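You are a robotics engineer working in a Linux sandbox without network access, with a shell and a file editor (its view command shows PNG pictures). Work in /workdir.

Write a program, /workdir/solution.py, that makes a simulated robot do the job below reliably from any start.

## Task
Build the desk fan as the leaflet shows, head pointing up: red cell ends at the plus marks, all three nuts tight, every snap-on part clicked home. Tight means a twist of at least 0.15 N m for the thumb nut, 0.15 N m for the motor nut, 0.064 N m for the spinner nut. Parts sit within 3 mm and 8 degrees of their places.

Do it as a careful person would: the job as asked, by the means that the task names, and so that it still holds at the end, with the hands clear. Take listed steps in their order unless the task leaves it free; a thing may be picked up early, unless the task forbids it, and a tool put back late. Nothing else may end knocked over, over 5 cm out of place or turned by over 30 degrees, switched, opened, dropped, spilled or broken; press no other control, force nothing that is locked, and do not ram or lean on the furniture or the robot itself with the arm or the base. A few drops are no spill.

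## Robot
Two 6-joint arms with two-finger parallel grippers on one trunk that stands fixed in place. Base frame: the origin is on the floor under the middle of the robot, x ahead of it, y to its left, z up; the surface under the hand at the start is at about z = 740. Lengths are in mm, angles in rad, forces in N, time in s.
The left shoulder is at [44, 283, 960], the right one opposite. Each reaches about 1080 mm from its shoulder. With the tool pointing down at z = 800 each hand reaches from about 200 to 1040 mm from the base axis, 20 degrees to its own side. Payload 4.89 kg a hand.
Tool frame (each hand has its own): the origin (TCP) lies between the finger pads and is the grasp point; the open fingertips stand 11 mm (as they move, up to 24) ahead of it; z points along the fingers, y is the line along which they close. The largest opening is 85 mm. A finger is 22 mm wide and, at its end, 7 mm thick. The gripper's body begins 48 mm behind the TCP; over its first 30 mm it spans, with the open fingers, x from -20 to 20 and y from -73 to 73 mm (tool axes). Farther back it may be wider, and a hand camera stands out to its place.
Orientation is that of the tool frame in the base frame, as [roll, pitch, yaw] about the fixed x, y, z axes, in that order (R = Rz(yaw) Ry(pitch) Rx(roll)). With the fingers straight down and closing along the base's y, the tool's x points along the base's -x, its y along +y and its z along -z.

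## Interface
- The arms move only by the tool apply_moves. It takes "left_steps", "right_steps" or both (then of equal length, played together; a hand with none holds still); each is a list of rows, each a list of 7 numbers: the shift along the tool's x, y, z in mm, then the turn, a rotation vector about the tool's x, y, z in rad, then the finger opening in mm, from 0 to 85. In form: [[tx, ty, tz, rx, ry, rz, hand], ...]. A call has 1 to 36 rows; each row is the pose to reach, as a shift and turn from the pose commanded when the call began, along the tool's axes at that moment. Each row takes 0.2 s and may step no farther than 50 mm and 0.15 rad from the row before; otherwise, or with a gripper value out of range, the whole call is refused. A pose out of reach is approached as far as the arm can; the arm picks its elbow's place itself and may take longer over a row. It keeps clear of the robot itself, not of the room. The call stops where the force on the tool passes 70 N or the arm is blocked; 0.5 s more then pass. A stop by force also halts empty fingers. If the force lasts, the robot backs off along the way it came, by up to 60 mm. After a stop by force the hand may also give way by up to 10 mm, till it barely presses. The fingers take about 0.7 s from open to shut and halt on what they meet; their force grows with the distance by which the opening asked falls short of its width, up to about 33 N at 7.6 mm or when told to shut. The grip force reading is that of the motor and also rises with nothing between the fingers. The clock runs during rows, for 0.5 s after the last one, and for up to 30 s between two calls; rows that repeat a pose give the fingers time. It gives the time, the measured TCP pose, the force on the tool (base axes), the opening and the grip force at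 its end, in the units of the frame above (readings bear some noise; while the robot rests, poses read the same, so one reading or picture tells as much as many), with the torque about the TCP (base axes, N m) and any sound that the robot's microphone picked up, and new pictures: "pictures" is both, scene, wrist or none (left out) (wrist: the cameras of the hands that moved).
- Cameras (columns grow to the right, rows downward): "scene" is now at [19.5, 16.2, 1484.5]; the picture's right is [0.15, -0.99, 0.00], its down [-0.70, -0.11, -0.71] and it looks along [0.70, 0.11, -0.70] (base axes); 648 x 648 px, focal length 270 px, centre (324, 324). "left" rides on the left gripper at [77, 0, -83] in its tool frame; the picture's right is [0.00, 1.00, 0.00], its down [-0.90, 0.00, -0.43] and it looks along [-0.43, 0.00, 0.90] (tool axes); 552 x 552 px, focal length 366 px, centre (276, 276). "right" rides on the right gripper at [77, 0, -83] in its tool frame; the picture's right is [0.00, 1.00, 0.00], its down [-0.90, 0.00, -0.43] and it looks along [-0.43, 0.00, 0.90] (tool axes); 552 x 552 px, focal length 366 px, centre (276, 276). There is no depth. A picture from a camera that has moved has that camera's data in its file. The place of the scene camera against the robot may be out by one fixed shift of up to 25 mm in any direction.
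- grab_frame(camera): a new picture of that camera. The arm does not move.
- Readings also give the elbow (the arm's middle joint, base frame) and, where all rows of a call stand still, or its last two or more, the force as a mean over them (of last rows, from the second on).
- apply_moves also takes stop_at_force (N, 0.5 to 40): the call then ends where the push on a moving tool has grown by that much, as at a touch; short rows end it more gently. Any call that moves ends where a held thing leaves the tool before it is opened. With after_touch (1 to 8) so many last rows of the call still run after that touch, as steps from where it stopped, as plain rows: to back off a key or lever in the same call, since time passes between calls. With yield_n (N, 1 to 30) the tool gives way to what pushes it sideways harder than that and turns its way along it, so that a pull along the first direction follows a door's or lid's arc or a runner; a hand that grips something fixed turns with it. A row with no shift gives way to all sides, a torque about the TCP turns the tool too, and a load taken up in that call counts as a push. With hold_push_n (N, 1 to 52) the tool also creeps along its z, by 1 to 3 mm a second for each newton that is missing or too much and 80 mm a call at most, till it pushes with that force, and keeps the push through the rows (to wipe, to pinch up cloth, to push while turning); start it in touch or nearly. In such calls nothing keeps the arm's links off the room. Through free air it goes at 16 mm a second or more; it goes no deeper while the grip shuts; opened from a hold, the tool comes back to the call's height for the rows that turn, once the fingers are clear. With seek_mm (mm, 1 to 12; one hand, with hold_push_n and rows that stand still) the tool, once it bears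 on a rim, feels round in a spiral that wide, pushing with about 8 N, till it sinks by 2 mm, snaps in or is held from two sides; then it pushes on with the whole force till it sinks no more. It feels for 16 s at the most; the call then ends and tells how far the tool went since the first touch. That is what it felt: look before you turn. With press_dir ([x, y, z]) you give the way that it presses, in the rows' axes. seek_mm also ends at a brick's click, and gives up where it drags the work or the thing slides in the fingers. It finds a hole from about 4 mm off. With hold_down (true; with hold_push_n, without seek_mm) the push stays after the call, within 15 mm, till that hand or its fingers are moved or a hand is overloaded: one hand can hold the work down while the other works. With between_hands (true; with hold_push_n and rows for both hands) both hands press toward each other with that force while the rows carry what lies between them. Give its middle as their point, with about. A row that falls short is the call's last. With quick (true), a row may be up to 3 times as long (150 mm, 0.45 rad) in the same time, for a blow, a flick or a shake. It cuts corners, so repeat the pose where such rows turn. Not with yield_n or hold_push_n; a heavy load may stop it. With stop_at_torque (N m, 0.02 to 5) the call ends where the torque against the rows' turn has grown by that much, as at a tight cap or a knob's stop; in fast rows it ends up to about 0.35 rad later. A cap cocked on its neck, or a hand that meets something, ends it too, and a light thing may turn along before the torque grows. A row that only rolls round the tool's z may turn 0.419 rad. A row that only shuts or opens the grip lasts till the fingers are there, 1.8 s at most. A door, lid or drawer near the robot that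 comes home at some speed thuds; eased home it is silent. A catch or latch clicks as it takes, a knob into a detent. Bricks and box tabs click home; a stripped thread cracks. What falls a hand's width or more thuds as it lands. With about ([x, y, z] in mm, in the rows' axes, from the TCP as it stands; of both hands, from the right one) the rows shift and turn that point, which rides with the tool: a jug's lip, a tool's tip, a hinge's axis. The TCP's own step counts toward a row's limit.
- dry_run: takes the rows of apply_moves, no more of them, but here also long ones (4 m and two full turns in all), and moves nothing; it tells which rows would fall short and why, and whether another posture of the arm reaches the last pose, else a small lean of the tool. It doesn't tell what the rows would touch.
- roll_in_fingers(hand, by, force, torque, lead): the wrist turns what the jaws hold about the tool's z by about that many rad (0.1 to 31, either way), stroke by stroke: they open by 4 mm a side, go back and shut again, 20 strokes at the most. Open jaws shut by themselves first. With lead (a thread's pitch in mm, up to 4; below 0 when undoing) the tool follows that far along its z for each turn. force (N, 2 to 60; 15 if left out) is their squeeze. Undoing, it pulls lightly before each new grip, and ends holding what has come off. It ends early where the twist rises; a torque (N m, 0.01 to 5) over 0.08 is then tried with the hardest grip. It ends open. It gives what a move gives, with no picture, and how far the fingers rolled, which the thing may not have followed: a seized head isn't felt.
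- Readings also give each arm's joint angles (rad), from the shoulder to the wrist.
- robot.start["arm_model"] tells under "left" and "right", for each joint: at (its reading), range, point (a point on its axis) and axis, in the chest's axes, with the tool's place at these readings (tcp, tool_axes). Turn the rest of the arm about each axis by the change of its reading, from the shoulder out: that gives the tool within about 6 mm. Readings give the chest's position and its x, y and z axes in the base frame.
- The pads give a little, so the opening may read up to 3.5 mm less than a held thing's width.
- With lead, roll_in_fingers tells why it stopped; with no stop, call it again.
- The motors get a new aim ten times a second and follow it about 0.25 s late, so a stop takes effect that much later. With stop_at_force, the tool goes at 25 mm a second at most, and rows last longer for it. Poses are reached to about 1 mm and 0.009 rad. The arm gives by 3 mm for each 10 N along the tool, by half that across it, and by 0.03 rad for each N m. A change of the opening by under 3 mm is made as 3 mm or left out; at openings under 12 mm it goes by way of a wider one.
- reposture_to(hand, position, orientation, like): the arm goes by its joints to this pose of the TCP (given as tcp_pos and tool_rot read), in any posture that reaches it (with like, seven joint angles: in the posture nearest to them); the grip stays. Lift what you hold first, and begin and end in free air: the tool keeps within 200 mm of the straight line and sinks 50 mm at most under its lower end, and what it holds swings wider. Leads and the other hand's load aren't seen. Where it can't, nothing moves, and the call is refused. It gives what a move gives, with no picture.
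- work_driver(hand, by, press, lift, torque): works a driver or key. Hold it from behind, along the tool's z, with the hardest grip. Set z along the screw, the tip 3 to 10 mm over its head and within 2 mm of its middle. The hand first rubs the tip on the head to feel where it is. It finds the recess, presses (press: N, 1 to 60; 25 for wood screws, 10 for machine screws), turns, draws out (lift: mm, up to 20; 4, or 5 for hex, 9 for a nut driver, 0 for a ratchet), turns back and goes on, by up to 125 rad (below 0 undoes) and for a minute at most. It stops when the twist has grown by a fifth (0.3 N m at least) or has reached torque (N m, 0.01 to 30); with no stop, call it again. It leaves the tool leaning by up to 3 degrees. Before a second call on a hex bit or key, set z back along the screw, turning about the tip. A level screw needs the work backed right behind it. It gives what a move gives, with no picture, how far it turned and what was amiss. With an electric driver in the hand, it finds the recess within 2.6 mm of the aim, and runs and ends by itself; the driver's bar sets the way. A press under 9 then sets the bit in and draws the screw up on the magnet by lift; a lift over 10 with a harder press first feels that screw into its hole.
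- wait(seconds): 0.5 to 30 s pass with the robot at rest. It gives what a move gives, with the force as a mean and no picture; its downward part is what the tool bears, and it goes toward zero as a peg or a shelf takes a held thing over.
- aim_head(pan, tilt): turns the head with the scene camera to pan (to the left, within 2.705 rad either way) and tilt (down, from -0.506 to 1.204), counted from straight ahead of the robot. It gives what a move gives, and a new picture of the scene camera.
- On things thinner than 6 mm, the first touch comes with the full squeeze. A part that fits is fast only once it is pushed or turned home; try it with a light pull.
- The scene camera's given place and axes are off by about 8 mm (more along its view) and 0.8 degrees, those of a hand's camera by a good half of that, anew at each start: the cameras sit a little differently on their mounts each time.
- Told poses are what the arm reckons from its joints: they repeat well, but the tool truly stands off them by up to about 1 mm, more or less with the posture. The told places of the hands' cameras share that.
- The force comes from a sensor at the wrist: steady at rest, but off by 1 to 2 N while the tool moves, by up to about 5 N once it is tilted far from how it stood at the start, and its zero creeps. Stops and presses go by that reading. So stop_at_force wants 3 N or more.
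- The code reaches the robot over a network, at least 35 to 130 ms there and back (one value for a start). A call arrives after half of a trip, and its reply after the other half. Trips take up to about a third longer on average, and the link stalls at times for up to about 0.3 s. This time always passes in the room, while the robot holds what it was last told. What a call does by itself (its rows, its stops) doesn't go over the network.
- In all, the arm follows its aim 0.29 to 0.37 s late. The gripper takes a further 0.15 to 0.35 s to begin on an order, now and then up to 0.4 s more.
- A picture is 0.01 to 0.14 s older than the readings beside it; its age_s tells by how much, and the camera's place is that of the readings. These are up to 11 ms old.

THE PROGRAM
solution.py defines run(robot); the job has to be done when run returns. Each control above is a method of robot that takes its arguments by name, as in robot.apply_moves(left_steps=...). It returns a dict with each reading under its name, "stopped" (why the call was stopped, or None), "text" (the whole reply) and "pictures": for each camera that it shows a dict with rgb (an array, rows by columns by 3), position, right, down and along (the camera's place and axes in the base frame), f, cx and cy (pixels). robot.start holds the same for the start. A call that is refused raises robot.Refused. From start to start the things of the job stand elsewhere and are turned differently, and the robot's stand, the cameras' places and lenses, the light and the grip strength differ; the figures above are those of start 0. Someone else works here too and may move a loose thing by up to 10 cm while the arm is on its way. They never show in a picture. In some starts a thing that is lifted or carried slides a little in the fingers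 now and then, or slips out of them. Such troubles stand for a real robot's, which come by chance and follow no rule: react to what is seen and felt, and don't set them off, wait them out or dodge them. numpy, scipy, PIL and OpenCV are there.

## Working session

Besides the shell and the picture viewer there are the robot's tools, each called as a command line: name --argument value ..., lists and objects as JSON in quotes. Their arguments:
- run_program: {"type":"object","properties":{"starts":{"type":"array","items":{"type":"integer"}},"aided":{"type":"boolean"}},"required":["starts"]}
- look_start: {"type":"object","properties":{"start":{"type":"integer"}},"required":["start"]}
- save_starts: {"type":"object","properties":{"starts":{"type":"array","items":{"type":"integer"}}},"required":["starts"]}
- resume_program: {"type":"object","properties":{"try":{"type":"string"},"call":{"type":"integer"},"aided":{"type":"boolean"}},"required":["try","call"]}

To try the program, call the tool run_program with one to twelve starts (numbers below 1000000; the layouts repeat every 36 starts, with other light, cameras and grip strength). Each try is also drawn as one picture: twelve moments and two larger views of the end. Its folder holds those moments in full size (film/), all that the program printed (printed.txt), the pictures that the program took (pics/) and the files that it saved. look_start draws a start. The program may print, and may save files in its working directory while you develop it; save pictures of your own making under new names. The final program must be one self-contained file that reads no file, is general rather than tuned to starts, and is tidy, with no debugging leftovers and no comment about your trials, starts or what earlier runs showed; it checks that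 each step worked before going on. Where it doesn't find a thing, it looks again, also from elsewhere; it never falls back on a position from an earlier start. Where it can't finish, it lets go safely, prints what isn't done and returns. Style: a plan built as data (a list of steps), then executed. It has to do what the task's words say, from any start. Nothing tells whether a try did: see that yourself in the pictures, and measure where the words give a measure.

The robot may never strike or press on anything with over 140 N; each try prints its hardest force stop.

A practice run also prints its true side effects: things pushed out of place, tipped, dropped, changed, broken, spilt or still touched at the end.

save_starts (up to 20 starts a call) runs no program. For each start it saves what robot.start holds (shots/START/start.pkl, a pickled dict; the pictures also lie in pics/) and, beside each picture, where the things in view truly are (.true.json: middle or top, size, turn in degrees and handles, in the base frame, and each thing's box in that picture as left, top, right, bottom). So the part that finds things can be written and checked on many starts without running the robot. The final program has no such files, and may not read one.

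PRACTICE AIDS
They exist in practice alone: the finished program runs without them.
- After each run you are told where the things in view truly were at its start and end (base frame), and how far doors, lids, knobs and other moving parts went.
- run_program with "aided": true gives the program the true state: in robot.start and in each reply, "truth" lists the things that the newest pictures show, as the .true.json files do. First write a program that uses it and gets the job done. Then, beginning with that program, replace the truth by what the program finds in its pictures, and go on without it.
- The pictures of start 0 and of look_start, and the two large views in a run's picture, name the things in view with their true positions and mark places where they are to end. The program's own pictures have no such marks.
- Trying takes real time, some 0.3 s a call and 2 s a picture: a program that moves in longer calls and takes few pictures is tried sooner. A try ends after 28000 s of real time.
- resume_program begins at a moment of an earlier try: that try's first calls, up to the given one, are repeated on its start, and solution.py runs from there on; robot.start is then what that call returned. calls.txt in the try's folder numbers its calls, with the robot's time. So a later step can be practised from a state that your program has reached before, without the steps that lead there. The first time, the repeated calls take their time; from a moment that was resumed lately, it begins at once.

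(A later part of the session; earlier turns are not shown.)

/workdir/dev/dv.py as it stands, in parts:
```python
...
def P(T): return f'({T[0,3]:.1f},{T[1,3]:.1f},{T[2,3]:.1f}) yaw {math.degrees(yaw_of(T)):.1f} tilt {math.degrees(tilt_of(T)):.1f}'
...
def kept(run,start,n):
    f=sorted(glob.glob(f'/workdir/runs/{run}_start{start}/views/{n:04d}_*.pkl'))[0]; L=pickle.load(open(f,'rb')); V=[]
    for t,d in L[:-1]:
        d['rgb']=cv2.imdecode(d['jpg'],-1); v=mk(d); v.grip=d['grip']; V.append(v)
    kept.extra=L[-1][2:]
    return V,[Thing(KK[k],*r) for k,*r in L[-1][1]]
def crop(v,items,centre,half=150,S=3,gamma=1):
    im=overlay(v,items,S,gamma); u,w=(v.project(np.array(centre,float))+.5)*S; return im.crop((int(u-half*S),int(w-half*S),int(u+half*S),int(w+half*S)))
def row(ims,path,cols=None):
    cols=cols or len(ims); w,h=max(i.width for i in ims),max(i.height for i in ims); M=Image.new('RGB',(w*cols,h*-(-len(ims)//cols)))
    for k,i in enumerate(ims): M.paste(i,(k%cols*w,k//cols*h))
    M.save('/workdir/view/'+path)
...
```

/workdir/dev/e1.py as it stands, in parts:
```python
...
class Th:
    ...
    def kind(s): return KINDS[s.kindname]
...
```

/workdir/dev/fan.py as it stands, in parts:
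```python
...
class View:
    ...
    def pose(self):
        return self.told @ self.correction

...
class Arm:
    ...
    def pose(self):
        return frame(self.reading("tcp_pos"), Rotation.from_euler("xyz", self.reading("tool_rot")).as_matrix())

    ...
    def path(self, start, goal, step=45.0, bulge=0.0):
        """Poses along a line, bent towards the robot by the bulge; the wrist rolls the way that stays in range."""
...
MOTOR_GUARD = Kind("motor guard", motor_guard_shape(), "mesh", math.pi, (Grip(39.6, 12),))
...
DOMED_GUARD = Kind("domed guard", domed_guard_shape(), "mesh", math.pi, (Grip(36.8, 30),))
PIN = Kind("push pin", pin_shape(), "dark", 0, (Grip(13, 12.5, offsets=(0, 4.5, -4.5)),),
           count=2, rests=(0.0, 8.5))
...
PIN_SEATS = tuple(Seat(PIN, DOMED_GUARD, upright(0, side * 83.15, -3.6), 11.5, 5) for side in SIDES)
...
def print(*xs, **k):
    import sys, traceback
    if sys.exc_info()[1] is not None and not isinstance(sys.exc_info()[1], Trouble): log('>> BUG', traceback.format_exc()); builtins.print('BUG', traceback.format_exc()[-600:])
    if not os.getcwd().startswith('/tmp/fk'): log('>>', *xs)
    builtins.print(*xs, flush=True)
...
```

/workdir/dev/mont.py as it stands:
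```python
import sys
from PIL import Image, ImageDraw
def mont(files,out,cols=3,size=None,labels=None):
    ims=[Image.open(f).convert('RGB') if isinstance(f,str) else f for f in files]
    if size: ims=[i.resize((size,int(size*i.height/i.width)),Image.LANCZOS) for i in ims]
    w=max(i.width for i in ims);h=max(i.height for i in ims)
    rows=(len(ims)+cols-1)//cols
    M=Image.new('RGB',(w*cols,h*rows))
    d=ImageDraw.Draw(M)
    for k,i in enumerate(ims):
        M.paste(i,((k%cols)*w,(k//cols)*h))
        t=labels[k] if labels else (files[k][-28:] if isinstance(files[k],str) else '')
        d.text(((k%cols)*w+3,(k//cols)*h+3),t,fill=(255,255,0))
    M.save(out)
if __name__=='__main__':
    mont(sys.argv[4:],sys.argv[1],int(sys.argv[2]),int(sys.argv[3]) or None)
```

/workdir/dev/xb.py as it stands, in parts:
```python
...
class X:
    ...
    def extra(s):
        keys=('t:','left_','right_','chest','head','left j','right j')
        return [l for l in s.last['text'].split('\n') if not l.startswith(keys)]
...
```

```bash
cd /workdir && grep -n -A45 "== first push pin" runs/019_start110/log.txt | grep -v -E " fan base| stock " | cut -c1-190 | head -60; echo; grep -n -B3 -A32 "== second push pin" runs/019_start112/log.txt | grep -v -E " fan base| stock " | cut -c1-190 | head -50
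```

```text
375:== first push pin @1038 t=2226 cpu=192 mem=496 11:19
377-  [1045] steady domed guard [-0.01  0.01  0.08] r[-0.  0.  0.] s0.84/822
378-  [1045] take left push pin(565.4,298.9,739.0 y-0.0 t0.0) cost 6.1 taking 1.4 lean 0 w 13
381-  [1054] gripped 12.80 off [ 0.17  0.   -0.42] open 0.95 F[-0.1 -0.9 -0.2] T[ 0.1   0.04 -0.02]
382-  [1055] grip push pin [ 0.21 -0.02  0.36] r[-0.  0.  0.] s0.70/26 
383-  [1058] load push pin [-0.14 -0.04 -0.04] r[-0.  0. -0.] s0.86/19 | wide [-0.31 -0.03  0.21] r[-0.   0.1 -0. ] s0.86/19 
384-  [1060] load push pin [-0.18 -0.15 -0.59] r[-0.  0.  0.] s0.87/19 | wide [-0.18 -0.15 -0.59] r[-0.  0.  0.] s0.87/19 
385-  [1060] seat base(711.5,-29.9,740.0 y-90.7 t0.0) [0.31 0.14 0.06] r[-0.  0. -0.] s0.58/276
386-  [1062] touch [-0.29 -0.44 -1.14] F[-1.  -2.2  1.7] T[ 0.06  0.07 -0.02]
387-  [1065] ! heard: thud
389-  [1070] check push pin (3.8,-1.9,-0.6 y0.0 t2.4) 0.30 99 0.10 
390->> first push pin: the push pin does not sit on its seat.
391-  [1077] finds 0.67(653.8,-110.8,760.7 y-127.9 t178.1) 0.45(661.2,-119.9,740.0 y131.7 t54.5) 0.39(659.1,-117.5,737.5 y73.8 t39.1) 0.34(669.8,-115.2,743.3 y149.4 t81.4)
392-  [1083] made out push pin(653.7,-110.6,761.7 y55.8 t179.0) 0.68 True 
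394-  [1090] take left push pin(653.7,-110.6,761.7 y55.8 t179.0) cost 24.3 taking 23.0 lean 126 w 13
396-  [1100] gripped 12.80 off [-0.16  0.    0.09] open 0.97 F[-1.9  0.6  0. ] T[-0.06 -0.12 -0.26]
397-  [1101] grip push pin [0.3  0.01 0.03] r[-0.   0.1 -0. ] s0.96/34 
398-  [1104] load push pin [-0.11 -0.2  -0.05] r[ 0.  -0.1  0. ] s0.90/31 | wide [-0.11 -0.2  -0.05] r[ 0.  -0.1  0. ] s0.90/31 
399-  [1107] load push pin [-0.1  -0.42 -0.03] r[ 0.  -0.1  0. ] s0.88/30 | wide [-0.1  -0.42 -0.03] r[ 0.  -0.1  0. ] s0.88/30 
400-  [1110] set down push pin(591.1,-163.8,746.9 y55.5 t90.1)
401-  [1117] made out push pin(590.8,-162.9,745.1 y47.8 t89.0) 0.61 True 
402-  [1118] take right push pin(590.8,-162.9,745.1 y47.8 t89.0) cost 6.8 taking 5.5 lean 45 w 13
404-  [1127] gripped 12.80 off [ 0.69 -0.    0.39] open 0.95 F[ 0.7  1.5 -0.6] T[-0.17  0.17  0.2 ]
405-  [1128] grip push pin [0.04 0.08 0.16] r[-0.   0.1  0. ] s0.81/33 
406-  [1131] load push pin [-0.07  0.32 -0.24] r[ 0. -0.  0.] s0.66/29 | wide [-0.07  0.32 -0.24] r[ 0. -0.  0.] s0.66/29 
407-  [1133] load push pin [0.08 0.6  0.44] r[ 0.  -0.1 -0. ] s0.62/28 | wide [0.37 0.71 0.06] r[ 0.  -0.1 -0. ] s0.74/28 
408->> The push pin has shifted in the fingers.
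409-  [1136] set down push pin(600.4,-270.4,739.0 y2.6 t0.1)
410-  [1142] made out push pin(600.8,-270.5,739.1 y14.2 t1.2) 0.62 False 
411:== first push pin @1143 t=2505 cpu=260 mem=496 11:24
413-  [1149] steady domed guard [-0.02 -0.04 -0.08] r[-0.  0.  0.] s0.80/804
414-  [1149] take right push pin(600.5,-270.5,739.2 y14.2 t0.0) cost 6.1 taking 1.4 lean 0 w 13
416-  [1158] gripped 12.80 off [-0.36 -0.   -0.47] open 0.95 F[ 0.2  0.2 -0.3] T[-0.08  0.    0.09]
417-  [1159] grip push pin [-0.09 -0.04  0.22] r[ 0. -0. -0.] s0.49/26 
418-  [1162] load push pin [-0.1   0.12  0.67] r[ 0.  0. -0.] s1.00/16 | wide [-0.16  0.13  0.73] r[0. 0. 0.] s1.00/16 
419-  [1164] load push pin [0.01 0.68 0.26] r[ 0. -0.  0.] s0.93/15 | wide [-0.05  0.73  0.31] r[-0.  0.  0.] s1.00/15 
420-  [1164] seat base(713.1,-30.4,739.8 y-91.2 t0.0) [-0.28  0.44 -0.03] r[-0.   0.   0.1] s0.40/269
422-  [1166] touch [-0.39  0.14 -1.36] F[-1.5 -0.5  0.9] T[-0.07  0.02  0.08]
424-  [1174] check push pin (-0.2,0.2,1.4 y0.0 t1.6) 0.77 142 0.77 
425-  [1174] steady push pin [-0.01 -0.27 -0.04] r[0. 0. 0.] s0.73/140
426-== second push pin @1174 t=2574 cpu=275 mem=496 11:25
428-  [1181] steady domed guard [-0.03 -0.08  0.13] r[-0.   0.   0.2] s0.80/760
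429-  [1181] take left push pin(689.9,317.7,746.3 y0.0 t0.0) cost 7.2 taking 1.7 lean 0 w 13
432-  [1190] gripped 12.80 off [-0.21 -0.    0.14] open 1.13 F[-0.2 -0.1  0. ] T[-0.02  0.   -0.01]
433-  [1191] grip push pin [-0.15 -0.11  0.14] r[-0.   0.1 -0. ] s0.72/26 
434-  [1193] ! heard: thud | stopped in row 12 (left hand): the held thing left the tool; the commanded pose is now the measured one
435->> second push pin: the push pin slipped out of the fingers.
436-  [1201] finds 0.72(710.2,163.6,761.0 y125.5 t179.1) 0.70(709.6,162.8,761.2 y-116.4 t175.0) 0.39(710.2,169.3,737.3 y56.7 t27.1) 0.39(708.6,162.0,736.4 y169.0 t12.2)
437-  [1207] made out push pin(710.7,164.2,761.8 y41.2 t179.1) 0.70 True 
438-  [1208] take left push pin(710.7,164.2,761.8 y41.2 t179.1) cost 24.3 taking 23.0 lean 126 w 13
440-  [1217] gripped 12.80 off [ 0.1   0.   -0.37] open 0.95 F[0.6 2.1 0.9] T[-0.19 -0.01  0.18]
441-  [1218] grip push pin [-0.08 -0.49 -0.02] r[-0.   0.1 -0. ] s1.00/31 
442-  [1221] load push pin [-0.05  0.32  0.27] r[ 0.  -0.1  0. ] s0.76/31 | wide [-0.05  0.32  0.27] r[ 0.  -0.1  0. ] s0.76/31 
443-  [1222] ! heard: thud | stopped in row 16 (left hand): the held thing left the tool; the commanded pose is now the measured one
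444->> Trouble: the push pin slipped out of the fingers.
446-  [1229] finds 0.57(613.3,256.2,745.1 y-97.2 t88.3) 0.44(620.5,258.6,759.8 y-77.0 t143.9) 0.43(633.7,252.7,763.9 y-74.2 t169.0) 0.35(630.3,252.8,737.1 y-164.8 t4.4)
447-  [1235] made out push pin(613.8,256.7,745.6 y-98.5 t87.7) 0.56 True 
448-  [1236] take left push pin(613.8,256.7,745.6 y-98.5 t87.7) cost 13.5 taking 12.2 lean 36 w 13
451-  [1245] gripped 12.80 off [ 0.09 -0.   -0.44] open 3.88 F[-0.6  3.5 -0.7] T[-0.3   0.09  0.36]
452-  [1246] grip push pin [ 0.15 -0.24  0.08] r[-0.1 -0.1  0. ] s0.66/34 

390-  [1871] check push pin (0.3,0.2,1.5 y-0.0 t1.8) 0.82 126 0.82 
391-  [1871] steady push pin [0.69 0.56 0.02] r[-0.  0. -0.] s0.89/140
392:== second push pin @1871 t=3411 cpu=124 mem=283 11:57
393-  [1871] steady domed guard [-0.08 -0.1   0.06] r[ 0. -0.  0.] s0.79/748
394-  [1871] take left push pin(660.0,558.3,739.1 y-0.0 t0.0) cost 6.1 taking 1.4 lean 0 w 13
396-  [1880] gripped 12.70 off [-0.2  -0.   -0.15] open 0.95 F[ 0.5 -0.1  0.5] T[ 0.06  0.1  -0.04]
397-  [1881] grip push pin [0.08 0.2  0.27] r[ 0.1  0.  -0. ] s0.89/23 
398-  [1884] load push pin [-0.16  0.2   0.13] r[0. 0. 0.] s0.66/22 | wide [-0.22  0.19  0.2 ] r[ 0.  0. -0.] s0.66/22 
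399-  [1886] load push pin [-0.14  0.01  0.33] r[0. 0. 0.] s0.68/22 | wide [-0.18  0.01  0.4 ] r[ 0.  0. -0.] s0.68/22 
400-  [1886] seat base(604.9,140.8,740.3 y-96.3 t0.0) [-0.25  0.29 -0.1 ] r[-0.  -0.   0.1] s0.75/169
401-  [1888] touch [0.94 0.26 3.54] F[0.6 0.  1.8] T[ 0.04  0.14 -0.02]
403-  [1896] check push pin (2.1,-2.3,-2.3 y-0.0 t5.4) 0.42 108 0.42 
404->> second push pin: the push pin does not sit on its seat.
405:== second push pin @1897 t=3466 cpu=129 mem=283 11:58
407-  [1903] steady domed guard [-0.03 -0.03 -0.02] r[ 0. -0. -0.] s0.86/693
408-  [1903] take left push pin(688.1,132.9,863.3 y-34.6 t5.4) cost 12.5 taking 8.2 lean 10 w 13
410-  [1912] gripped 15.70 off [ 0.42  0.   -0.07] open 5.73 F[ 0.9 -0.1  0.1] T[ 0.06  0.16 -0.02]
411->> second push pin: the fingers did not close on the push pin.
412:== second push pin @1914 t=3527 cpu=163 mem=283 11:59
414-  [1920] steady domed guard [-0.03 -0.02 -0.  ] r[ 0. -0. -0.] s0.85/695
415-  [1920] take left push pin(688.3,133.0,863.6 y-34.6 t5.4) cost 11.3 taking 7.0 lean 10 w 13
417-  [1929] gripped 12.70 off [ 0.51  0.   -0.34] open 5.39 F[2.  1.6 1.1] T[ 0.11  0.12 -0.03]
418-  [1930] grip push pin [0.71 0.01 0.18] r[ 0.  -0.1  0. ] s0.17/16 
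419-  [1933] load push pin [-0.41  0.12 -2.11] r[ 0.   0.1 -0. ] s0.75/24 | wide [-0.3   0.34 -2.22] r[-0.   0.1 -0. ] s0.63/21 
420-  [1935] load push pin [-0.04  0.2  -0.38] r[ 0.  0. -0.] s0.11/24 | wide [-0.21 -0.54 -1.82] r[ 0.   0.1 -0. ] s0.48/21 
421-  [1935] seat base(604.8,141.2,740.1 y-96.2 t0.0) [ 0.42 -0.98  0.01] r[ 0.   0.  -0.3] s0.63/206
422-  [1937] touch [-0.25 -0.62  0.33] F[ 1.8 -1.8  2. ] T[ 0.14  0.22 -0.05]
424-  [1945] check push pin (0.8,-1.4,1.4 y-0.1 t0.5) 0.92 132 0.90 
425-  [1945] steady push pin [-0.21 -1.4   0.01] r[ 0. -0. -0.] s0.88/131
426-== push pins pushed home @1945 t=3613 cpu=201 mem=283 12:01
427-  [1945] check push pin (0.5,0.4,1.4 y-0.0 t1.4) 0.87 125 0.86 
428-  [1945] steady push pin [ 0.8   0.68 -0.01] r[-0.  0. -0.] s0.84/136
429-  [1945] check push pin (0.8,-1.4,1.4 y0.0 t0.5) 0.92 132 0.89 
430-  [1945] steady push pin [-0.21 -1.4   0.02] r[ 0. -0. -0.] s0.88/131
431-  [1946] presser left (522.6,150.1,913.2 y175.1 t159.9) 59.82
432-  [1947] presser right (689.5,136.2,913.5 y-124.9 t170.3) 59.82
433-  [1948] presser left (522.6,150.1,913.2 y175.1 t159.9) 59.82
434-  [1949] presser right (689.5,136.2,913.5 y-124.9 t170.3) 59.82
435-  [1951] touch [ 0.27  0.13 -0.42] F[-0.3  0.2  1.8] T[ 0.    0.02 -0.03]
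436-  [1952] touch [ 0.1  -0.61  3.64] F[ 1.  -0.2 -0.7] T[-0.02  0.08 -0.01]
437-  [1953] press 7 left [ 0.37 -0.37 -0.52] F[-2.3  0.4  5.8] T[ 0.    0.12 -0.04]
438-  [1954] press 7 right [ 0.6  -0.01  2.44] F[ 1.3 -1.5  5.8] T[-0.13  0.12 -0.01]
439-  [1955] press 14 left [ 0.77 -0.77  0.08] F[-1.9  1.2 12.7] T[ 0.03  0.12 -0.04]
440-  [1956] ! heard: snap, snap
441-  [1956] press 14 right [ 1.4  -0.11  0.34] F[ 2.3 -2.1 11.9] T[-0.13  0.08  0.01]
443-  [1971] check push pin (-0.0,1.0,0.0 y-0.0 t1.2) 0.91 131 0.91 
444-  [1971] steady push pin [ 0.26  1.33 -0.03] r[-0.  0. -0.] s0.85/137
```

```bash
cd /workdir && sed -n 20,48p dev/fake.py; cat dev/dv.py | head -60; ls runs/019_start110/views | sed -n '/^10[0-9]/p' | tr '\n' ' '; sed -n 360,390p runs/019_start110/log.txt | cut -c1-200
```

```text
        st=None; text=''
        for h,rows in (('left',left_steps),('right',right_steps)):
            if rows is None: continue
            assert 1<=len(rows)<=36,len(rows); last=np.eye(4)
            for r in rows:
                T=frame(r[:3],rot(r[3:6])); d,a=gap(last,T); only=d<1e-6 and abs(r[3])+abs(r[4])<1e-9
                assert d<=50 and a<=(.419 if only else .15),(d,a); last=T
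                p=JOB.arms[h=='right'].posture(s.T[h]@T)
                if p.stretch>STRETCH+6 or abs(p.roll)>3.03: print('   !!! posture',p.stretch,p.roll)
            s.T[h]=s.T[h]@last; s.t+=.2*len(rows)+.5
            if rows[-1][6]>0: s.w[h]=rows[-1][6]; s.tz=0
            elif s.w[h]>0 and not JOB.arms[h=='right'].load: s.w[h]=WIDTH[0] if s.w[h]<80 else 0
            if o.get('stop_at_torque'):
                s.strokes+=1
                if s.strokes%5==0: st='torque'
            elif len(rows)==4 and abs(rows[0][5])>.02 and o: s.tz+=.03
            if o.get('hold_push_n')==20: text='heard: snap'
        return s.rep(st,text)
WIDTH=[0]
def ideal(shape,pose,*a,**k): return Fit(pose,.9,100,np.zeros(6))
fan.refine=ideal; fan.search=lambda shape,poses,views,leeway,blockers=(),tries=3,expected=None: ideal(shape,poses[len(poses)//2] if expected is None else expected)
fan.edge_scores=lambda s,p,*a:np.ones(len(p)); fan.merit_of=lambda *a:.9; fan.best_turn=lambda kind,fit,*a: fit; fan.camera_from_pads=lambda v:(np.eye(4),.9); fan.camera_from_turns=lambda v,s,p:(np.eye(4),ideal(s,p[0])); fan.keep_views=lambda *a:None; fan.traced=lambda s,p,v,b:s
fan.find_things=lambda chart,wanted,known:[Thing(K[k],T) for k,T in pickle.load(open(f'/workdir/dev/found{N}.pkl','rb'))] if not known else []
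_m=Bench.map_table; Bench.map_table=lambda s,c:_m(s,Chart(dv.survey(N),*TABLE_CORNERS))
_t=Job.grasp
def take(s,c): WIDTH[0]=c.width; _t(s,c)
Job.grasp=take
_i=Job.__init__
def init(s,r):
import sys,pickle; sys.path.insert(0,'/workdir/dev')
from fan import *
from PIL import Image, ImageDraw
from mont import mont
np.set_printoptions(precision=2, suppress=True, linewidth=170)
def mk(d):
    t=d['told']; p=dict(rgb=d['rgb'],f=d['f'],cx=d['centre'][0]+.5,cy=d['centre'][1]+.5,right=t[:3,0],down=t[:3,1],along=t[:3,2],position=t[:3,3])
    return View(p,d['tool'],d['opening'],d['correction'])
def load(path): return [(t,mk(d)) for t,d in pickle.load(open(path,'rb'))]
def survey(n): return [v for t,v in load(f'/workdir/runs/009_start{n}/views.pkl')]
CAM={'left':frame([-0.98,-.33,7],rot([-6.5e-3,1.5e-3,13.3e-3])),'right':frame([.9,.5,13.7],rot([5.5e-3,-7.5e-3,1.1e-3]))}
def shots(r):
    from xb import MOUNT
    out=[]
    for i,p in enumerate(pickle.load(open(f'/workdir/runs/{r}_start3/shots.pkl','rb'))):
        h=p.get('hand','left' if i<33 else 'right'); v=View(p,np.eye(4),p['widths'][h] if 'widths' in p else 85,CAM[h]); v.tool=v.told@inv(MOUNT); out.append((p['name'],v))
    return out
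def P(T): return f'({T[0,3]:.1f},{T[1,3]:.1f},{T[2,3]:.1f}) yaw {math.degrees(yaw_of(T)):.1f} tilt {math.degrees(tilt_of(T)):.1f}'
def overlay(view,items,S=2,gamma=1):
    im=Image.fromarray((255*(view.rgb/255.)**gamma).astype(np.uint8)).resize((552*S,552*S),Image.LANCZOS); d=ImageDraw.Draw(im)
    for shape,pose,col in items:
        pts,_,_=visible_edges(view,shape,pose,[])
        for u,v in (view.project(apply(pose,pts))+.5)*S: d.ellipse([u-1,v-1,u+1,v+1],fill=col)
    return im
def ortho(v,pose,z,half,res=.2,gamma=1):
    g=np.arange(-half,half,res); X,Y=np.meshgrid(g,-g); px=v.project(apply(pose,np.stack([X,Y,0*X+z],-1))).astype(np.float32)
    im=Image.fromarray((255*(cv2.remap(v.rgb,px[...,0],px[...,1],cv2.INTER_CUBIC)/255.)**gamma).astype(np.uint8)); d=ImageDraw.Draw(im)
    for k in range(-int(half//10)*10,int(half),10):
        u=(k+half)/res; d.line([u,0,u,8],fill='yellow'); d.text((u+2,8),str(k),fill='yellow'); w=(half-k)/res; d.line([0,w,8,w],fill='yellow'); d.text((10,w-5),str(k),fill='yellow')
    return im
import glob
KK={k.name:k for k in KINDS}
def kept(run,start,n):
    f=sorted(glob.glob(f'/workdir/runs/{run}_start{start}/views/{n:04d}_*.pkl'))[0]; L=pickle.load(open(f,'rb')); V=[]
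    for t,d in L[:-1]:
        d['rgb']=cv2.imdecode(d['jpg'],-1); v=mk(d); v.grip=d['grip']; V.append(v)
    kept.extra=L[-1][2:]
    return V,[Thing(KK[k],*r) for k,*r in L[-1][1]]
def crop(v,items,centre,half=150,S=3,gamma=1):
    im=overlay(v,items,S,gamma); u,w=(v.project(np.array(centre,float))+.5)*S; return im.crop((int(u-half*S),int(w-half*S),int(u+half*S),int(w+half*S)))
def row(ims,path,cols=None):
    cols=cols or len(ims); w,h=max(i.width for i in ims),max(i.height for i in ims); M=Image.new('RGB',(w*cols,h*-(-len(ims)//cols)))
    for k,i in enumerate(ims): M.paste(i,(k%cols*w,k//cols*h))
    M.save('/workdir/view/'+path)
class FakeLink:
    def __init__(s):
        s.reply={}
        for h,y in (('left',480),('right',-480)): s.reply.update({h+'_tcp_pos':[380,y,1020],h+'_tool_rot':[math.pi,0,math.pi],h+'_gripper_width':85})
def bench_of(run,start,n=None,things=None):
    fs=sorted(glob.glob(f'/workdir/runs/{run}_start{start}/states/*.pkl')); f=fs[-1] if n is None else [f for f in fs if int(f[-8:-4])<=n][-1]
    st=pickle.load(open(f,'rb')); L=FakeLink(); b=Bench([Arm(L,h) for h in HANDS],things if things is not None else [Thing(KK[k],*r) for k,*r in st['things']]); b.places,b.inland=st['places'],st['inland']; return b
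1013_fan.pkl 1017_at_domed_guard.pkl 1023_grip_domed_guard.pkl 1026_load_domed_guard.pkl 1028_load_domed_guard.pkl 1038_fan.pkl 1045_fan.pkl 1049_at_push_pin.pkl 1055_grip_push_pin.pkl 1058_load_push_pin.pkl 1060_load_push_pin.pkl 1070_fan.pkl 1077_lost_push_pin.pkl 1083_close_push_pin.pkl 1090_fan.pkl 1094_at_push_pin.pkl   [1013] check spinner nut (0.6,-0.3,0.4 y-0.6 t0.6) 0.75 219 0.75 
  [1013] steady spinner nut [0.43 0.41 0.27] r[ 0. -0.  0.] s0.72/219
== domed guard @1013 t=2178 cpu=187 mem=496 11:18
  [1013] steady motor guard [-0.03  0.04  0.03] r[-0.   0.  -0.2] s0.78/646
  [1013] take right domed guard(803.0,-500.7,739.1 y68.7 t0.1) cost 2.2 taking 0.9 lean 0 w 36.8
  [1017] stock domed guard(803.0,-500.7,739.1 y68.7 t0.1) [ 0.22 -0.4   0.11] r[ 0.  0. -0.] s0.79/536 0.74
  [1022] gripped 35.50 off [-0.29 -0.   -0.02] open 0.95 F[-0.4  0.7 -0.7] T[-0.14 -0.12  0.07]
  [1023] grip domed guard [ 0.22 -0.19  0.23] r[ 0.3  0.4 -0.1] s0.78/207 TRUE[-0.3  0.6 -1.2] t0/0 y0
  [1026] load domed guard [-0.57 -0.22  0.12] r[ 0.  0. -0.] s0.84/182 | wide [-0.57 -0.22  0.12] r[ 0.  0. -0.] s0.84/182 TRUE[ 0.  -0.5 -1.3] t0/0 y-0
  [1028] load domed guard [-0.44  0.15 -0.34] r[-0.  0.  0.] s0.84/183 | wide [-0.44  0.15 -0.34] r[-0.  0.  0.] s0.84/183 TRUE[ 0.1 -0.4 -1.5] t0/0 y-0
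  [1028] seat base(711.9,-29.0,739.8 y-90.9 t0.0) [ 0.02 -0.31  0.14] r[0. 0. 0.] s0.96/28
  [1030] touch [-0.01  0.49  0.27] F[-0.4  1.   0.1] T[-0.25 -0.13  0.07]
  [1038] fan base(711.9,-29.0,739.8 y-90.9 t0.0) [ 0.07 -0.18 -0.08] r[-0.  -0.   0.1] s0.66/375 spun [ 0.08 -0.19 -0.1 ] r[-0.  -0.   0.1] s0.67/373 [1.31 1.32]
  [1038] check domed guard (1.1,0.5,-0.2 y-0.1 t0.1) 0.79 803 0.66 TRUE[ 0.1 -0.9  1.7] z889 t0
  [1038] steady domed guard [-0.42  1.1  -0.11] r[-0.   0.  -0.2] s0.78/801
== first push pin @1038 t=2226 cpu=192 mem=496 11:19
  [1045] fan base(711.9,-29.2,739.7 y-90.9 t0.0) [-0.38 -0.7   0.22] r[-0.   0.   0.2] s0.79/1180 spun [-0.4  -0.69  0.3 ] r[-0.   0.   0.2] s0.79/1180 [1.55 1.55]
  [1045] steady domed guard [-0.01  0.01  0.08] r[-0.  0.  0.] s0.84/822
  [1045] take left push pin(565.4,298.9,739.0 y-0.0 t0.0) cost 6.1 taking 1.4 lean 0 w 13
  [1049] stock cell holder(650.8,322.3,738.0 y-86.3 t0.2) [-0.57  1.16  0.12] r[ 0.  -0.1  0.1] s0.69/322 0.69
  [1049] stock push pin(565.4,298.9,739.0 y-0.0 t0.0) [-0.09  0.65  0.28] r[ 0. -0. -0.] s0.92/99 0.91
  [1054] gripped 12.80 off [ 0.17  0.   -0.42] open 0.95 F[-0.1 -0.9 -0.2] T[ 0.1   0.04 -0.02]
  [1055] grip push pin [ 0.21 -0.02  0.36] r[-0.  0.  0.] s0.70/26 
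  [1058] load push pin [-0.14 -0.04 -0.04] r[-0.  0. -0.] s0.86/19 | wide [-0.31 -0.03  0.21] r[-0.   0.1 -0. ] s0.86/19 
  [1060] load push pin [-0.18 -0.15 -0.59] r[-0.  0.  0.] s0.87/19 | wide [-0.18 -0.15 -0.59] r[-0.  0.  0.] s0.87/19 
  [1060] seat base(711.5,-29.9,740.0 y-90.7 t0.0) [0.31 0.14 0.06] r[-0.  0. -0.] s0.58/276
  [1062] touch [-0.29 -0.44 -1.14] F[-1.  -2.2  1.7] T[ 0.06  0.07 -0.02]
  [1065] ! heard: thud
  [1070] fan base(711.9,-29.7,740.0 y-90.7 t0.0) [ 0.81 -1.24 -0.03] r[ 0.   0.  -0.3] s0.64/1128 spun [ 0.81 -1.25 -0.05] r[ 0.   0.  -0.3] s0.64/1128 [1.07 1.08]
  [1070] check push pin (3.8,-1.9,-0.6 y0.0 t2.4) 0.30 99 0.10 
>> first push pin: the push pin does not sit on its seat.
```

```bash
cd /workdir/dev && cat > /tmp/v1.py <<'EOF'
import sys; sys.path.insert(0,'/workdir/dev')
from dv import *
V,T=kept('019',110,1060); v=V[0]; pose,grip=kept.extra[-1]
dg=[t for t in T if t.kind is DOMED_GUARD][0]; mg=[t for t in T if t.kind is MOTOR_GUARD][0]
print('dg',P(dg.pose),'mg',P(mg.pose),'tool',P(pose),'pin',P(pose@grip)); print([P(dg.pose@s.pose) for s in PIN_SEATS])
ims=[crop(v,[(dg.kind.shape,dg.pose,'yellow'),(PIN.shape,pose@grip,'red')],(pose@grip)[:3,3],70,4), crop(v,[],(pose@grip)[:3,3],70,4)]
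V2,T2=kept('019',110,1045)
dg2=[t for t in T if t.kind is DOMED_GUARD][0]
for w in V2[:2]: ims.append(crop(w,[(dg.kind.shape,dg.pose,'yellow')],(pose@grip)[:3,3]*[1,1,0]+[0,0,875],35,8))
row(ims,'a.png',2)
print(kept.extra[0] and [ (t['name'],t['centre'],t['yaw']) for t in kept.extra[0] if 'guard' in t['name']])
EOF
python3 /tmp/v1.py; sed -n '/def domed_guard_shape/,/^def /p;/def pin_shape/,/^def /p;/def motor_guard_shape/,/^def /p' ../src/b_shapes.py
```

```text
dg (711.5,-27.8,869.0) yaw 88.6 tilt 0.0 mg (712.0,-28.9,814.6) yaw 88.7 tilt 0.0 tool (624.2,-25.7,923.0) yaw 178.6 tilt 179.7 pin (628.4,-26.0,886.1) yaw -1.4 tilt 0.3
['(628.4,-25.8,865.4) yaw 88.6 tilt 0.0', '(794.6,-29.9,865.4) yaw 88.6 tilt 0.0']
[('motor guard', [712.0, -29.0, 845.0], -91.0), ('domed guard', [712.0, -28.0, 889.0], 88.0)]
def motor_guard_shape():
    s = Shape().tube(72.2, 75.1, 32.4, 58).tube(17, 19.8, 0, 24.2).tube(0, 27, 0, 3)
    s.circle(75.15, 58, n=90).circle(72.2, 32.4, n=60).circle(19.85, 24.2, n=32).circle(17.75, 24.2, n=32)
    s.circle(27, 3.1, n=32)
    for r0, r1, z0, z1 in ((27, 42, 0, 7), (42, 55, 6, 15), (55, 66, 14, 24), (66, 73, 23, 32)):
        s.tube(r0, r1, z0, z1)
    for g in SIDES:
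        lug(s, g, 50, 58)
        s.box(g * 74, g * 93.3, -10.1, 10.1, 37.5, 48.2).line((g * 93.3, -10, 48.2), (g * 93.3, 10, 48.2), 6)
        for e in SIDES:
            s.line((g * 78, e * 10.1, 48.2), (g * 93, e * 10.1, 48.2), 5)
    return s


def cap_shape():
def domed_guard_shape():
    s = Shape().tube(72, 75.1, 4.1, 15.7).tube(69.5, 71.7, 0, 4.1).tube(15.4, 18.4, 29, 37.3).tube(0, 22, 26, 29.1)
    s.circle(75.1, 15.7, n=90).circle(75.1, 4.1, n=90).circle(22, 29.1, n=32)
    s.circle(18.43, 37.3, n=32).circle(15.4, 37.3, n=32).circle(15.4, 29.3, n=32)
    for r0, r1, z0, z1 in ((22, 45, 24, 28), (45, 60, 19, 24), (60, 70, 14, 18)):
        s.tube(r0, r1, z0, z1)
    for g in SIDES:
        lug(s, g, 4.1, 7.9)
    return s


def pin_shape():
def pin_shape():
    s = Shape().tube(0, 6.5, 11.5, 21.6).tube(0, 2.75, 0, 11.5)
    return s.circle(6.47, 21.6, n=24).circle(6.47, 11.5, n=24).outline(6.47, 11.5, 21.6).outline(2.75, 1, 11)


def plug_shape():
```

View /workdir/view/a.png

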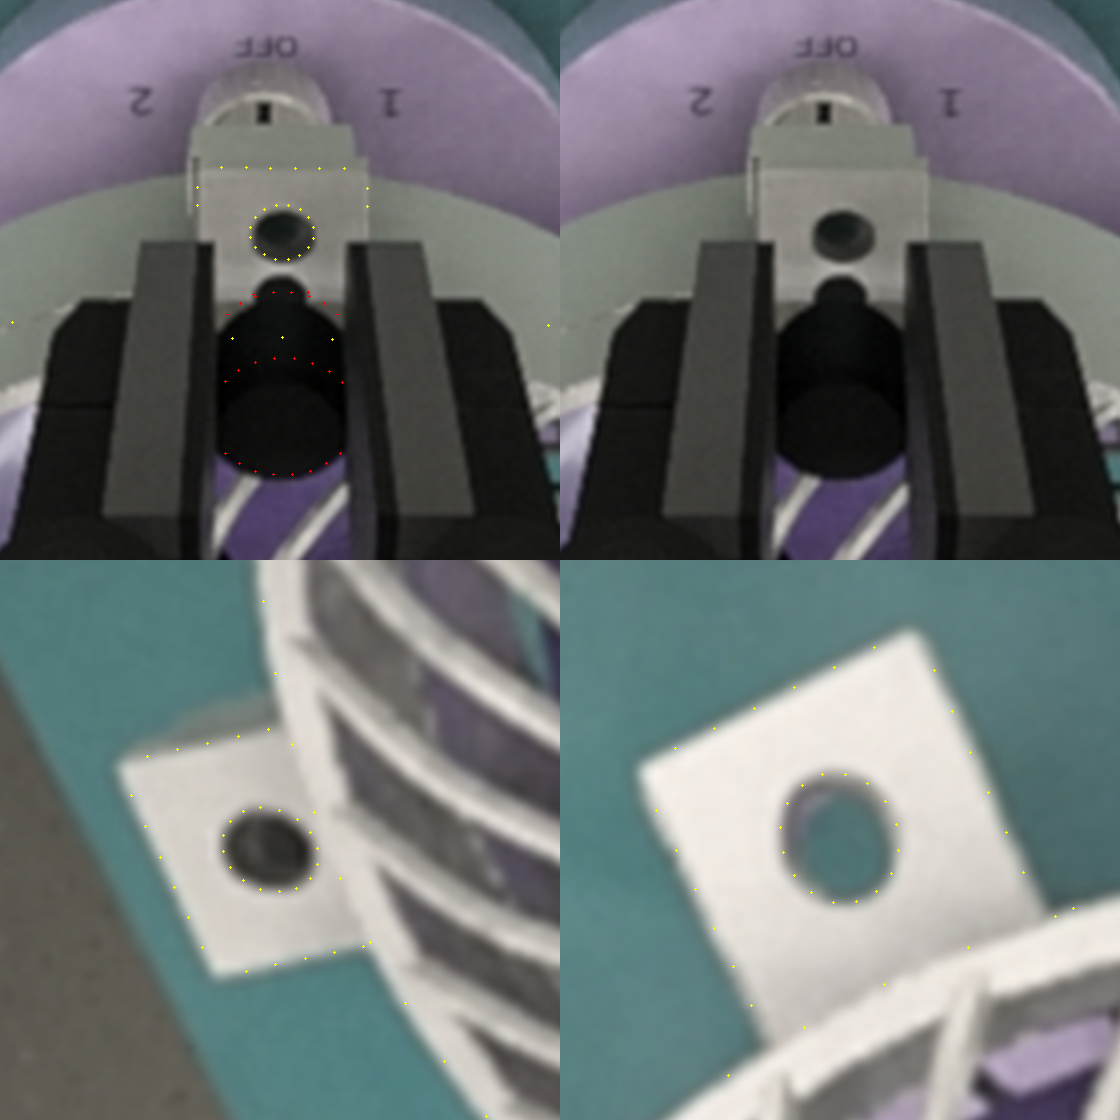

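```bash
cd /workdir && sed -i 's/elif len(rows)==4 and abs(rows\[0\]\[5\])>.02 and o: s.tz+=.03/elif len(rows)==4 and abs(rows[0][5])>.02 and o: s.tz+=.2/' dev/fake.py; for r in 015 016 017 018 019; do echo "== $r"; cat runs/${r}_start*/printed.txt | grep -v -E "shifted|is built|no longer as|did not close|slipped" | sed 's/^[^:]*: //' | sort | uniq -c | sort -rn | head -12; done; for r in 017 018 019; do for d in runs/${r}_start*; do awk -v d=$d '/^== /{on=($0 ~ /(first|second) push pin/)} on && /touch|check push pin|wiggle|thud/{printf "%s | ", substr($0, index($0,"]")+2, 52)} END{print d}' $d/log.txt | sed -e 's/check push pin//g' -e 's/touch//g' -e 's/ T\[[^|]*|/|/g' -e 's/  */ /g' -e 's/runs.//' | cut -c1-260; done; done
```

```text
== 015
      3 The cell has slid in the fingers.
      1 the speed board is no longer where it was.
      1 the pivot cap is no longer where it was.
      1 the left arm was stopped: stopped in row 3 (left hand): the held thing left the tool; the commanded pose is now the measured one.
      1 The deck has slid in the fingers.
== 016
     35 no hand can pick up the cell.
     13 the motor is no longer where it was.
     10 the push pin is no longer where it was.
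      7 the pivot cap is no longer where it was.
      7 no motor guard is seen standing ready.
      7 no hand can take the pivot cap.
      7 no cell is seen standing ready.
      5 no motor is seen standing ready.
      4 the push pin was dropped for practice.
      4 the push pin does not sit on its seat.
      4 the pivot cap was dropped for practice.
      4 the motor was dropped for practice.
== 017
     10 the motor met something on its way down.
      4 The cell has slid in the fingers.
      2 The speed board has slid in the fingers.
      2 The pivot cap has slid in the fingers.
      1 can't multiply sequence by non-int of type 'numpy.bool'
      1 Traceback (most recent call last):
      1 The pivot cap is fast, but does not look as it should.
      1 The motor guard has slid in the fingers.
      1 The motor guard does not go in yet.
      1   File "solution.py", line 2567, in run
      1   File "solution.py", line 2177, in true_up
      1   File "solution.py", line 2040, in true_up
== 018
      4 The speed board has slid in the fingers.
      4 The cell has slid in the fingers.
      3 The motor guard has slid in the fingers.
      2 The rotor has slid in the fingers.
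      1 the views of the base do not agree.
      1 the speed board does not click home.
      1 The spinner nut has slid in the fingers.
      1 The pivot cap has slid in the fingers.
== 019
      6 the left hand has no room.
      3 the left arm was stopped: stopped in row 3 (left hand): the held thing left the tool; the commanded pose is now the measured one.
      2 the spinner nut does not get tight.
      2 the push pin does not sit on its seat.
      1 spinner nut, domed guard, first push pin, second push pin, push pins pushed home, hub plug, pivot caps still home.
 [ 0.27 -0.36 -1.53] F[-0.3 -0.8 0. ]| (-0.7,0.1,1.1 y0.2 t0.3) 0.94 128 0.9 | [-0.57 0.18 -1.77] F[-1.7 -1.2 0.9]| (0.7,-0.5,1.4 y0.0 t1.3) 0.94 141 0.9 | 017_start36
! heard: thud | stopped in row 14 (left hand): the h | [-0.42 -0.13 -1.77] F[-0.3 -0.3 3.4]| (0.5,0.4,1.6 y-0.3 t0.9) 0.94 141 0.9 | [-0.04 0.29 -1.24] F[2.6 1. 1.9]| (0.1,0.6,1.4 y0.0 t0.2) 0.94 131 0.93 | 017_start37
 [-0.39 0.03 3.82] F[0. 1.1 1.4]| (-0.3,-0.3,1.5 y-0.0 t2.1) 0.78 143 0 | [-0.11 0.56 -1.23] F[0.4 1.2 2.4]| (-0.5,0.1,0.8 y0.2 t1.1) 0.83 124 0.8 | 017_start38
 [-0.3 -0.29 3.13] F[ 0.9 -1. 0.3]| (-0.3,-0.9,2.1 y-0.0 t0.6) 0.91 145 0 | [ 0.08 0.02 -1.02] F[ 1.2 -0.7 2.8]| (-1.0,0.4,1.6 y0.0 t0.4) 0.96 128 0.9 | 017_start39
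 [ 0.29 -0.57 -0.93] F[1.7 0.2 1.3]| (-0.9,-0.0,1.5 y0.0 t0.1) 0.95 127 0. | [ 0.28 -0.01 -1.23] F[-1.4 -0.4 1.2]| (0.2,-0.1,1.6 y-0.0 t1.1) 0.92 141 0. | 017_start48
 [ 0.12 -0.01 -0.94] F[ 0.1 -1.2 1.4]| (-0.9,-0.3,1.4 y0.3 t0.5) 0.96 126 0. | [-0.21 0.06 3.78] F[-1. -0.8 1.8]| (-0.8,0.1,1.9 y0.2 t0.7) 0.94 133 0.9 | 017_start49
 [0.12 0.18 3.68] F[-0.3 -0.5 1.1]| (-0.4,0.2,1.5 y-0.0 t0.9) 0.95 131 0. | [-0.02 -0.26 -1.73] F[ 0.2 -0.7 2.3]| (-0.6,-0.1,1.9 y0.3 t2.0) 0.94 130 0. | 017_start50
 [-0.47 0.02 3.5 ] F[-1.1 -0.3 1.4]| (-0.3,0.5,1.6 y-0.0 t0.6) 0.94 130 0. | [ 0.11 0.26 -1.15] F[-0.2 -0.6 2.2]| (-0.3,0.7,1.3 y-0.3 t0.5) 0.94 129 0. | 017_start51
 [-0.2 0.46 -1.45] F[ 0.3 -0.7 2.5]| (-0.6,0.4,1.3 y0.0 t0.2) 0.95 130 0.9 | [-0.1 0.39 2.85] F[-0.7 -0.7 2.2]| (-0.2,0.2,2.0 y-0.2 t0.5) 0.92 144 0. | 017_start52
 [-0.65 -0.07 -1.09] F[-0.3 1.5 1.5]| (-0.4,-0.2,1.5 y0.1 t0.4) 0.96 131 0. | [-0.12 0.32 -1.38] F[ 1.2 -0.4 2.2]| (-1.1,0.3,1.7 y-0.0 t0.2) 0.96 126 0. | 017_start53
 [ 0.15 -0.68 -1.26] F[0.9 0.9 1.6]| (0.2,-0.6,1.6 y-0.0 t1.5) 0.91 139 0. | [0.56 0.29 2.43] F[2.1 1.1 1.4]| (0.3,0.5,1.1 y-0.0 t1.0) 0.92 127 0.9 | 017_start54
017_start55
 [-0.36 -0.34 -1.55] F[-2.6 -0.4 2.4]| (0.5,-1.0,1.8 y0.3 t1.0) 0.93 132 0.9 | [ 0.18 0.44 -1.34] F[ 0.6 -0.4 2.8]| (-1.1,0.2,1.8 y0.0 t0.2) 0.96 130 0.9 | 018_start40
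 [-0.13 -0.11 -1.46] F[-0.2 0.1 0.8]| (0.3,-0.4,1.3 y-0.0 t1.0) 0.93 138 0. | [ 0.38 -0.62 -1.65] F[1.4 0.4 1.4]| (0.5,-0.9,1.3 y-0.1 t0.7) 0.94 133 0. | 018_start41
 [ 1. -0.16 -1.28] F[0.5 0.7 0.9]| (-0.1,-0.1,1.4 y-0.1 t0.2) 0.93 131 0 | [-0.67 -0.41 -1.01] F[0. 0.5 1.4]| (0.6,-0.9,2.1 y0.2 t1.1) 0.95 126 0.9 | 018_start42
 [0.27 0.19 2.6 ] F[-0.1 -0.6 2.3]| (0.2,0.6,1.2 y0.0 t0.6) 0.93 132 0.92 | [ 0.3 -0.08 -1.3 ] F[-1.1 -1. 3.3]| (0.6,-0.4,1.7 y-0.2 t0.4) 0.93 126 0. | 018_start43
 [-0.13 -0.33 -1.43] F[-0.9 -1.8 2.4]| (0.8,-0.6,2.1 y-0.0 t0.6) 0.93 141 0. | [ 0.2 -0.7 -0.67] F[ 0. -0.5 3.3]| (-0.2,0.7,1.5 y0.1 t0.2) 0.96 124 0.9 | 018_start44
 [ 0.3 -0.46 6.82] F[ 1. -0.3 0.9]| wiggle 0 [-0.1 -0.46 -0.88] F[-3. -0.8 2.1]| (0.1,-0.1,1.2 y-0.0 t0.2) 0.93 140 0. | [-0.17 -0.54 -0.83] F[ 1.3 -0.6 2.9]| (-0.1,-0.4,1.8 y0.0 t0.2) 0.97 136 0. | 018_start45
 [-0.15 0.36 -1.38] F[ 1.9 -0.9 2.7]| (-0.3,0.0,1.1 y0.0 t0.5) 0.78 126 0.7 | [-0.27 -0. -1.49] F[-0.8 -0.8 1.8]| (0.7,-0.6,1.9 y-0.0 t2.2) 0.83 137 0. | 018_start46
 [0.41 0.13 3.51] F[-0.1 1. 2. ]| (0.4,0.5,1.3 y0.2 t0.6) 0.95 133 0.93 | [ 0.36 0.07 -1.66] F[-1. 0.4 3.4]| (0.1,0.0,1.6 y0.2 t2.4) 0.92 138 0.92 | 018_start47
 [ 0.48 -0.38 -0.96] F[1.7 1.3 1.8]| (-0.3,-0.2,1.5 y-0.2 t0.2) 0.95 130 0 | [ 0.1 0.22 -1.34] F[0.2 1. 0.8]| (0.4,0.3,1.8 y-0.0 t0.8) 0.88 143 0.8 | 018_start84
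 [ 0.39 -0.28 -1.2 ] F[2.3 0.5 0.9]| (0.2,0.7,1.3 y-0.0 t0.7) 0.87 131 0.8 | [ 0.38 -0.22 -1.21] F[-1.1 1.7 0.6]| (1.0,-0.4,1.6 y0.0 t0.8) 0.91 125 0.9 | 018_start85
 [ 0.74 0.01 -1.44] F[0.6 1.2 2.3]| (0.0,0.3,1.4 y0.0 t0.2) 0.97 132 0.96 | [-0. -0.03 -1.42] F[-0.8 1.2 2.2]| (0.1,-0.1,1.9 y-0.3 t2.4) 0.95 141 0. | 018_start86
 [-0.37 -0.24 -1.38] F[-1.4 -1.1 2.1]| (0.4,-0.9,1.3 y0.3 t1.6) 0.80 141 0.8 | [ 0.05 -0.54 -1.42] F[ 1.4 -1.7 5.2]| (-0.5,-0.1,1.1 y-0.1 t0.8) 0.82 127 0 | 018_start91
 [ 0.58 -0.09 -1.75] F[1.2 0.5 2. ]| (-0.3,-0.1,1.3 y-0.0 t0.4) 0.94 127 0 | [0.08 0.68 6.65] F[-0.7 0.7 0. ]| wiggle 0 [-0.22 0.48 -1.85] F[-1.7 -0.4 3.4]| (0.2,0.4,1.3 y0.0 t0.4) 0.91 139 0.91 | 019_start108
 [-0.42 -0.06 -1.69] F[-0.9 -0.9 2.2]| (0.6,-0.0,1.7 y0.0 t0.2) 0.96 123 0.9 | [ 0.45 0.43 -0.59] F[-0.9 -0.9 2.7]| (-0.6,0.5,1.6 y0.4 t0.2) 0.95 127 0.9 | 019_start109
 [-0.29 -0.44 -1.14] F[-1. -2.2 1.7]| ! heard: thud | (3.8,-1.9,-0.6 y0.0 t2.4) 0.30 99 0.1 | [-0.39 0.14 -1.36] F[-1.5 -0.5 0.9]| (-0.2,0.2,1.4 y0.0 t1.6) 0.77 142 0.7 | ! heard: thud | stopped in row 12 (left hand): the h | ! heard: thud | stopped in row 16 
 [-0.37 -0.29 -0.86] F[-1.9 -0.5 2.2]| (0.5,-0.8,1.4 y0.4 t1.7) 0.89 130 0.8 | [ 0.22 -0.39 -1.26] F[0.2 0. 2.2]| (-0.6,-0.7,1.0 y0.1 t0.9) 0.89 131 0. | 019_start111
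 [-0.03 0.02 -1.61] F[ 0.2 -0.2 1. ]| (0.3,0.2,1.5 y-0.0 t1.8) 0.82 126 0.8 | [0.94 0.26 3.54] F[0.6 0. 1.8]| (2.1,-2.3,-2.3 y-0.0 t5.4) 0.42 108 0 | [-0.25 -0.62 0.33] F[ 1.8 -1.8 2. ]| (0.8,-1.4,1.4 y-0.1 t0.5) 0.92 132 0. | 019_start112
 [-0.57 -0.94 -1.33] F[-2.9 -1.2 1.9]| (0.1,-1.2,1.5 y-0.0 t1.9) 0.81 130 0. | [ 0.02 0.29 -1.38] F[-0.8 -1.5 1.2]| (-0.7,-0.5,1.2 y-0.0 t0.5) 0.74 128 0 | 019_start113
 [ 0. -0.09 -1.91] F[ 0.3 -0.2 3.4]| (0.8,-0.4,1.3 y-0.0 t0.7) 0.95 124 0. | [ 0.13 0.2 -0.59] F[ 2.4 -0.2 3.8]| (0.0,0.7,1.2 y-0.0 t0.3) 0.86 131 0.8 | 019_start114
 [ 0.7 -0.19 2.28] F[ 0.3 -0.9 0. ]| (0.3,-0.3,1.5 y0.0 t0.5) 0.94 133 0.9 | [-0.14 0.22 -1.07] F[-0.2 0.5 3.9]| (0.2,-0.5,1.2 y-0.0 t1.1) 0.89 138 0. | 019_start115
019_start116
 [-0.2 0.71 -0.69] F[-1.2 0.6 2. ]| (0.1,0.5,1.5 y0.3 t0.7) 0.96 127 0.96 | [ 0.33 0.06 -1.3 ] F[0.7 0.6 3.2]| (0.6,0.7,1.6 y-0.1 t0.2) 0.95 129 0.9 | 019_start117
 [ 0.5 -0.23 -1.2 ] F[ 1.8 -0.4 2.3]| (-0.3,0.6,1.0 y-0.3 t0.5) 0.87 130 0. | [-0.34 0.46 -0.97] F[-0.8 0.1 1.6]| (0.2,0.5,1.4 y-0.3 t0.9) 0.91 139 0.8 | 019_start118
 [ 0.68 -0.54 -1.31] F[-0.1 -1.6 2.5]| (0.4,-0.9,1.5 y0.4 t1.3) 0.95 133 0.9 | [-0.47 -0.21 -0.86] F[-1.8 -0.9 1.7]| (0.5,-0.2,1.7 y-0.2 t0.8) 0.90 141 0. | 019_start119
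```

```bash
cd /workdir/dev && cat > /tmp/v2.py <<'EOF'
import sys; sys.path.insert(0,'/workdir/dev')
from dv import *
ims=[]
for s,n,c in ((112,1896,(687,134,875)),(112,1903,(687,134,875))):
    V,T=kept('019',s,n)
    dg=[t for t in T if t.kind is DOMED_GUARD][0]
    for w in V: ims.append(crop(w,[(dg.kind.shape,dg.pose,'yellow')],c,45,4))
row(ims,'a.png',3)
EOF
python3 /tmp/v2.py; sed -n 392,404p ../runs/019_start112/log.txt | cut -c1-200
```

```text
== second push pin @1871 t=3411 cpu=124 mem=283 11:57
  [1871] steady domed guard [-0.08 -0.1   0.06] r[ 0. -0.  0.] s0.79/748
  [1871] take left push pin(660.0,558.3,739.1 y-0.0 t0.0) cost 6.1 taking 1.4 lean 0 w 13
  [1875] stock push pin(660.0,558.3,739.1 y-0.0 t0.0) [ 0.08 -0.12  0.19] r[ 0. -0. -0.] s0.87/100 0.86
  [1880] gripped 12.70 off [-0.2  -0.   -0.15] open 0.95 F[ 0.5 -0.1  0.5] T[ 0.06  0.1  -0.04]
  [1881] grip push pin [0.08 0.2  0.27] r[ 0.1  0.  -0. ] s0.89/23 
  [1884] load push pin [-0.16  0.2   0.13] r[0. 0. 0.] s0.66/22 | wide [-0.22  0.19  0.2 ] r[ 0.  0. -0.] s0.66/22 
  [1886] load push pin [-0.14  0.01  0.33] r[0. 0. 0.] s0.68/22 | wide [-0.18  0.01  0.4 ] r[ 0.  0. -0.] s0.68/22 
  [1886] seat base(604.9,140.8,740.3 y-96.3 t0.0) [-0.25  0.29 -0.1 ] r[-0.  -0.   0.1] s0.75/169
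  [1888] touch [0.94 0.26 3.54] F[0.6 0.  1.8] T[ 0.04  0.14 -0.02]
  [1896] fan base(604.7,141.1,740.2 y-96.2 t0.0) [ 0.35 -0.1   0.01] r[ 0. -0. -0.] s0.74/1157 spun [ 0.36 -0.1   0.01] r[ 0. -0. -0.] s0.74/1157 [1.42 1.43]
  [1896] check push pin (2.1,-2.3,-2.3 y-0.0 t5.4) 0.42 108 0.42 
>> second push pin: the push pin does not sit on its seat.
```

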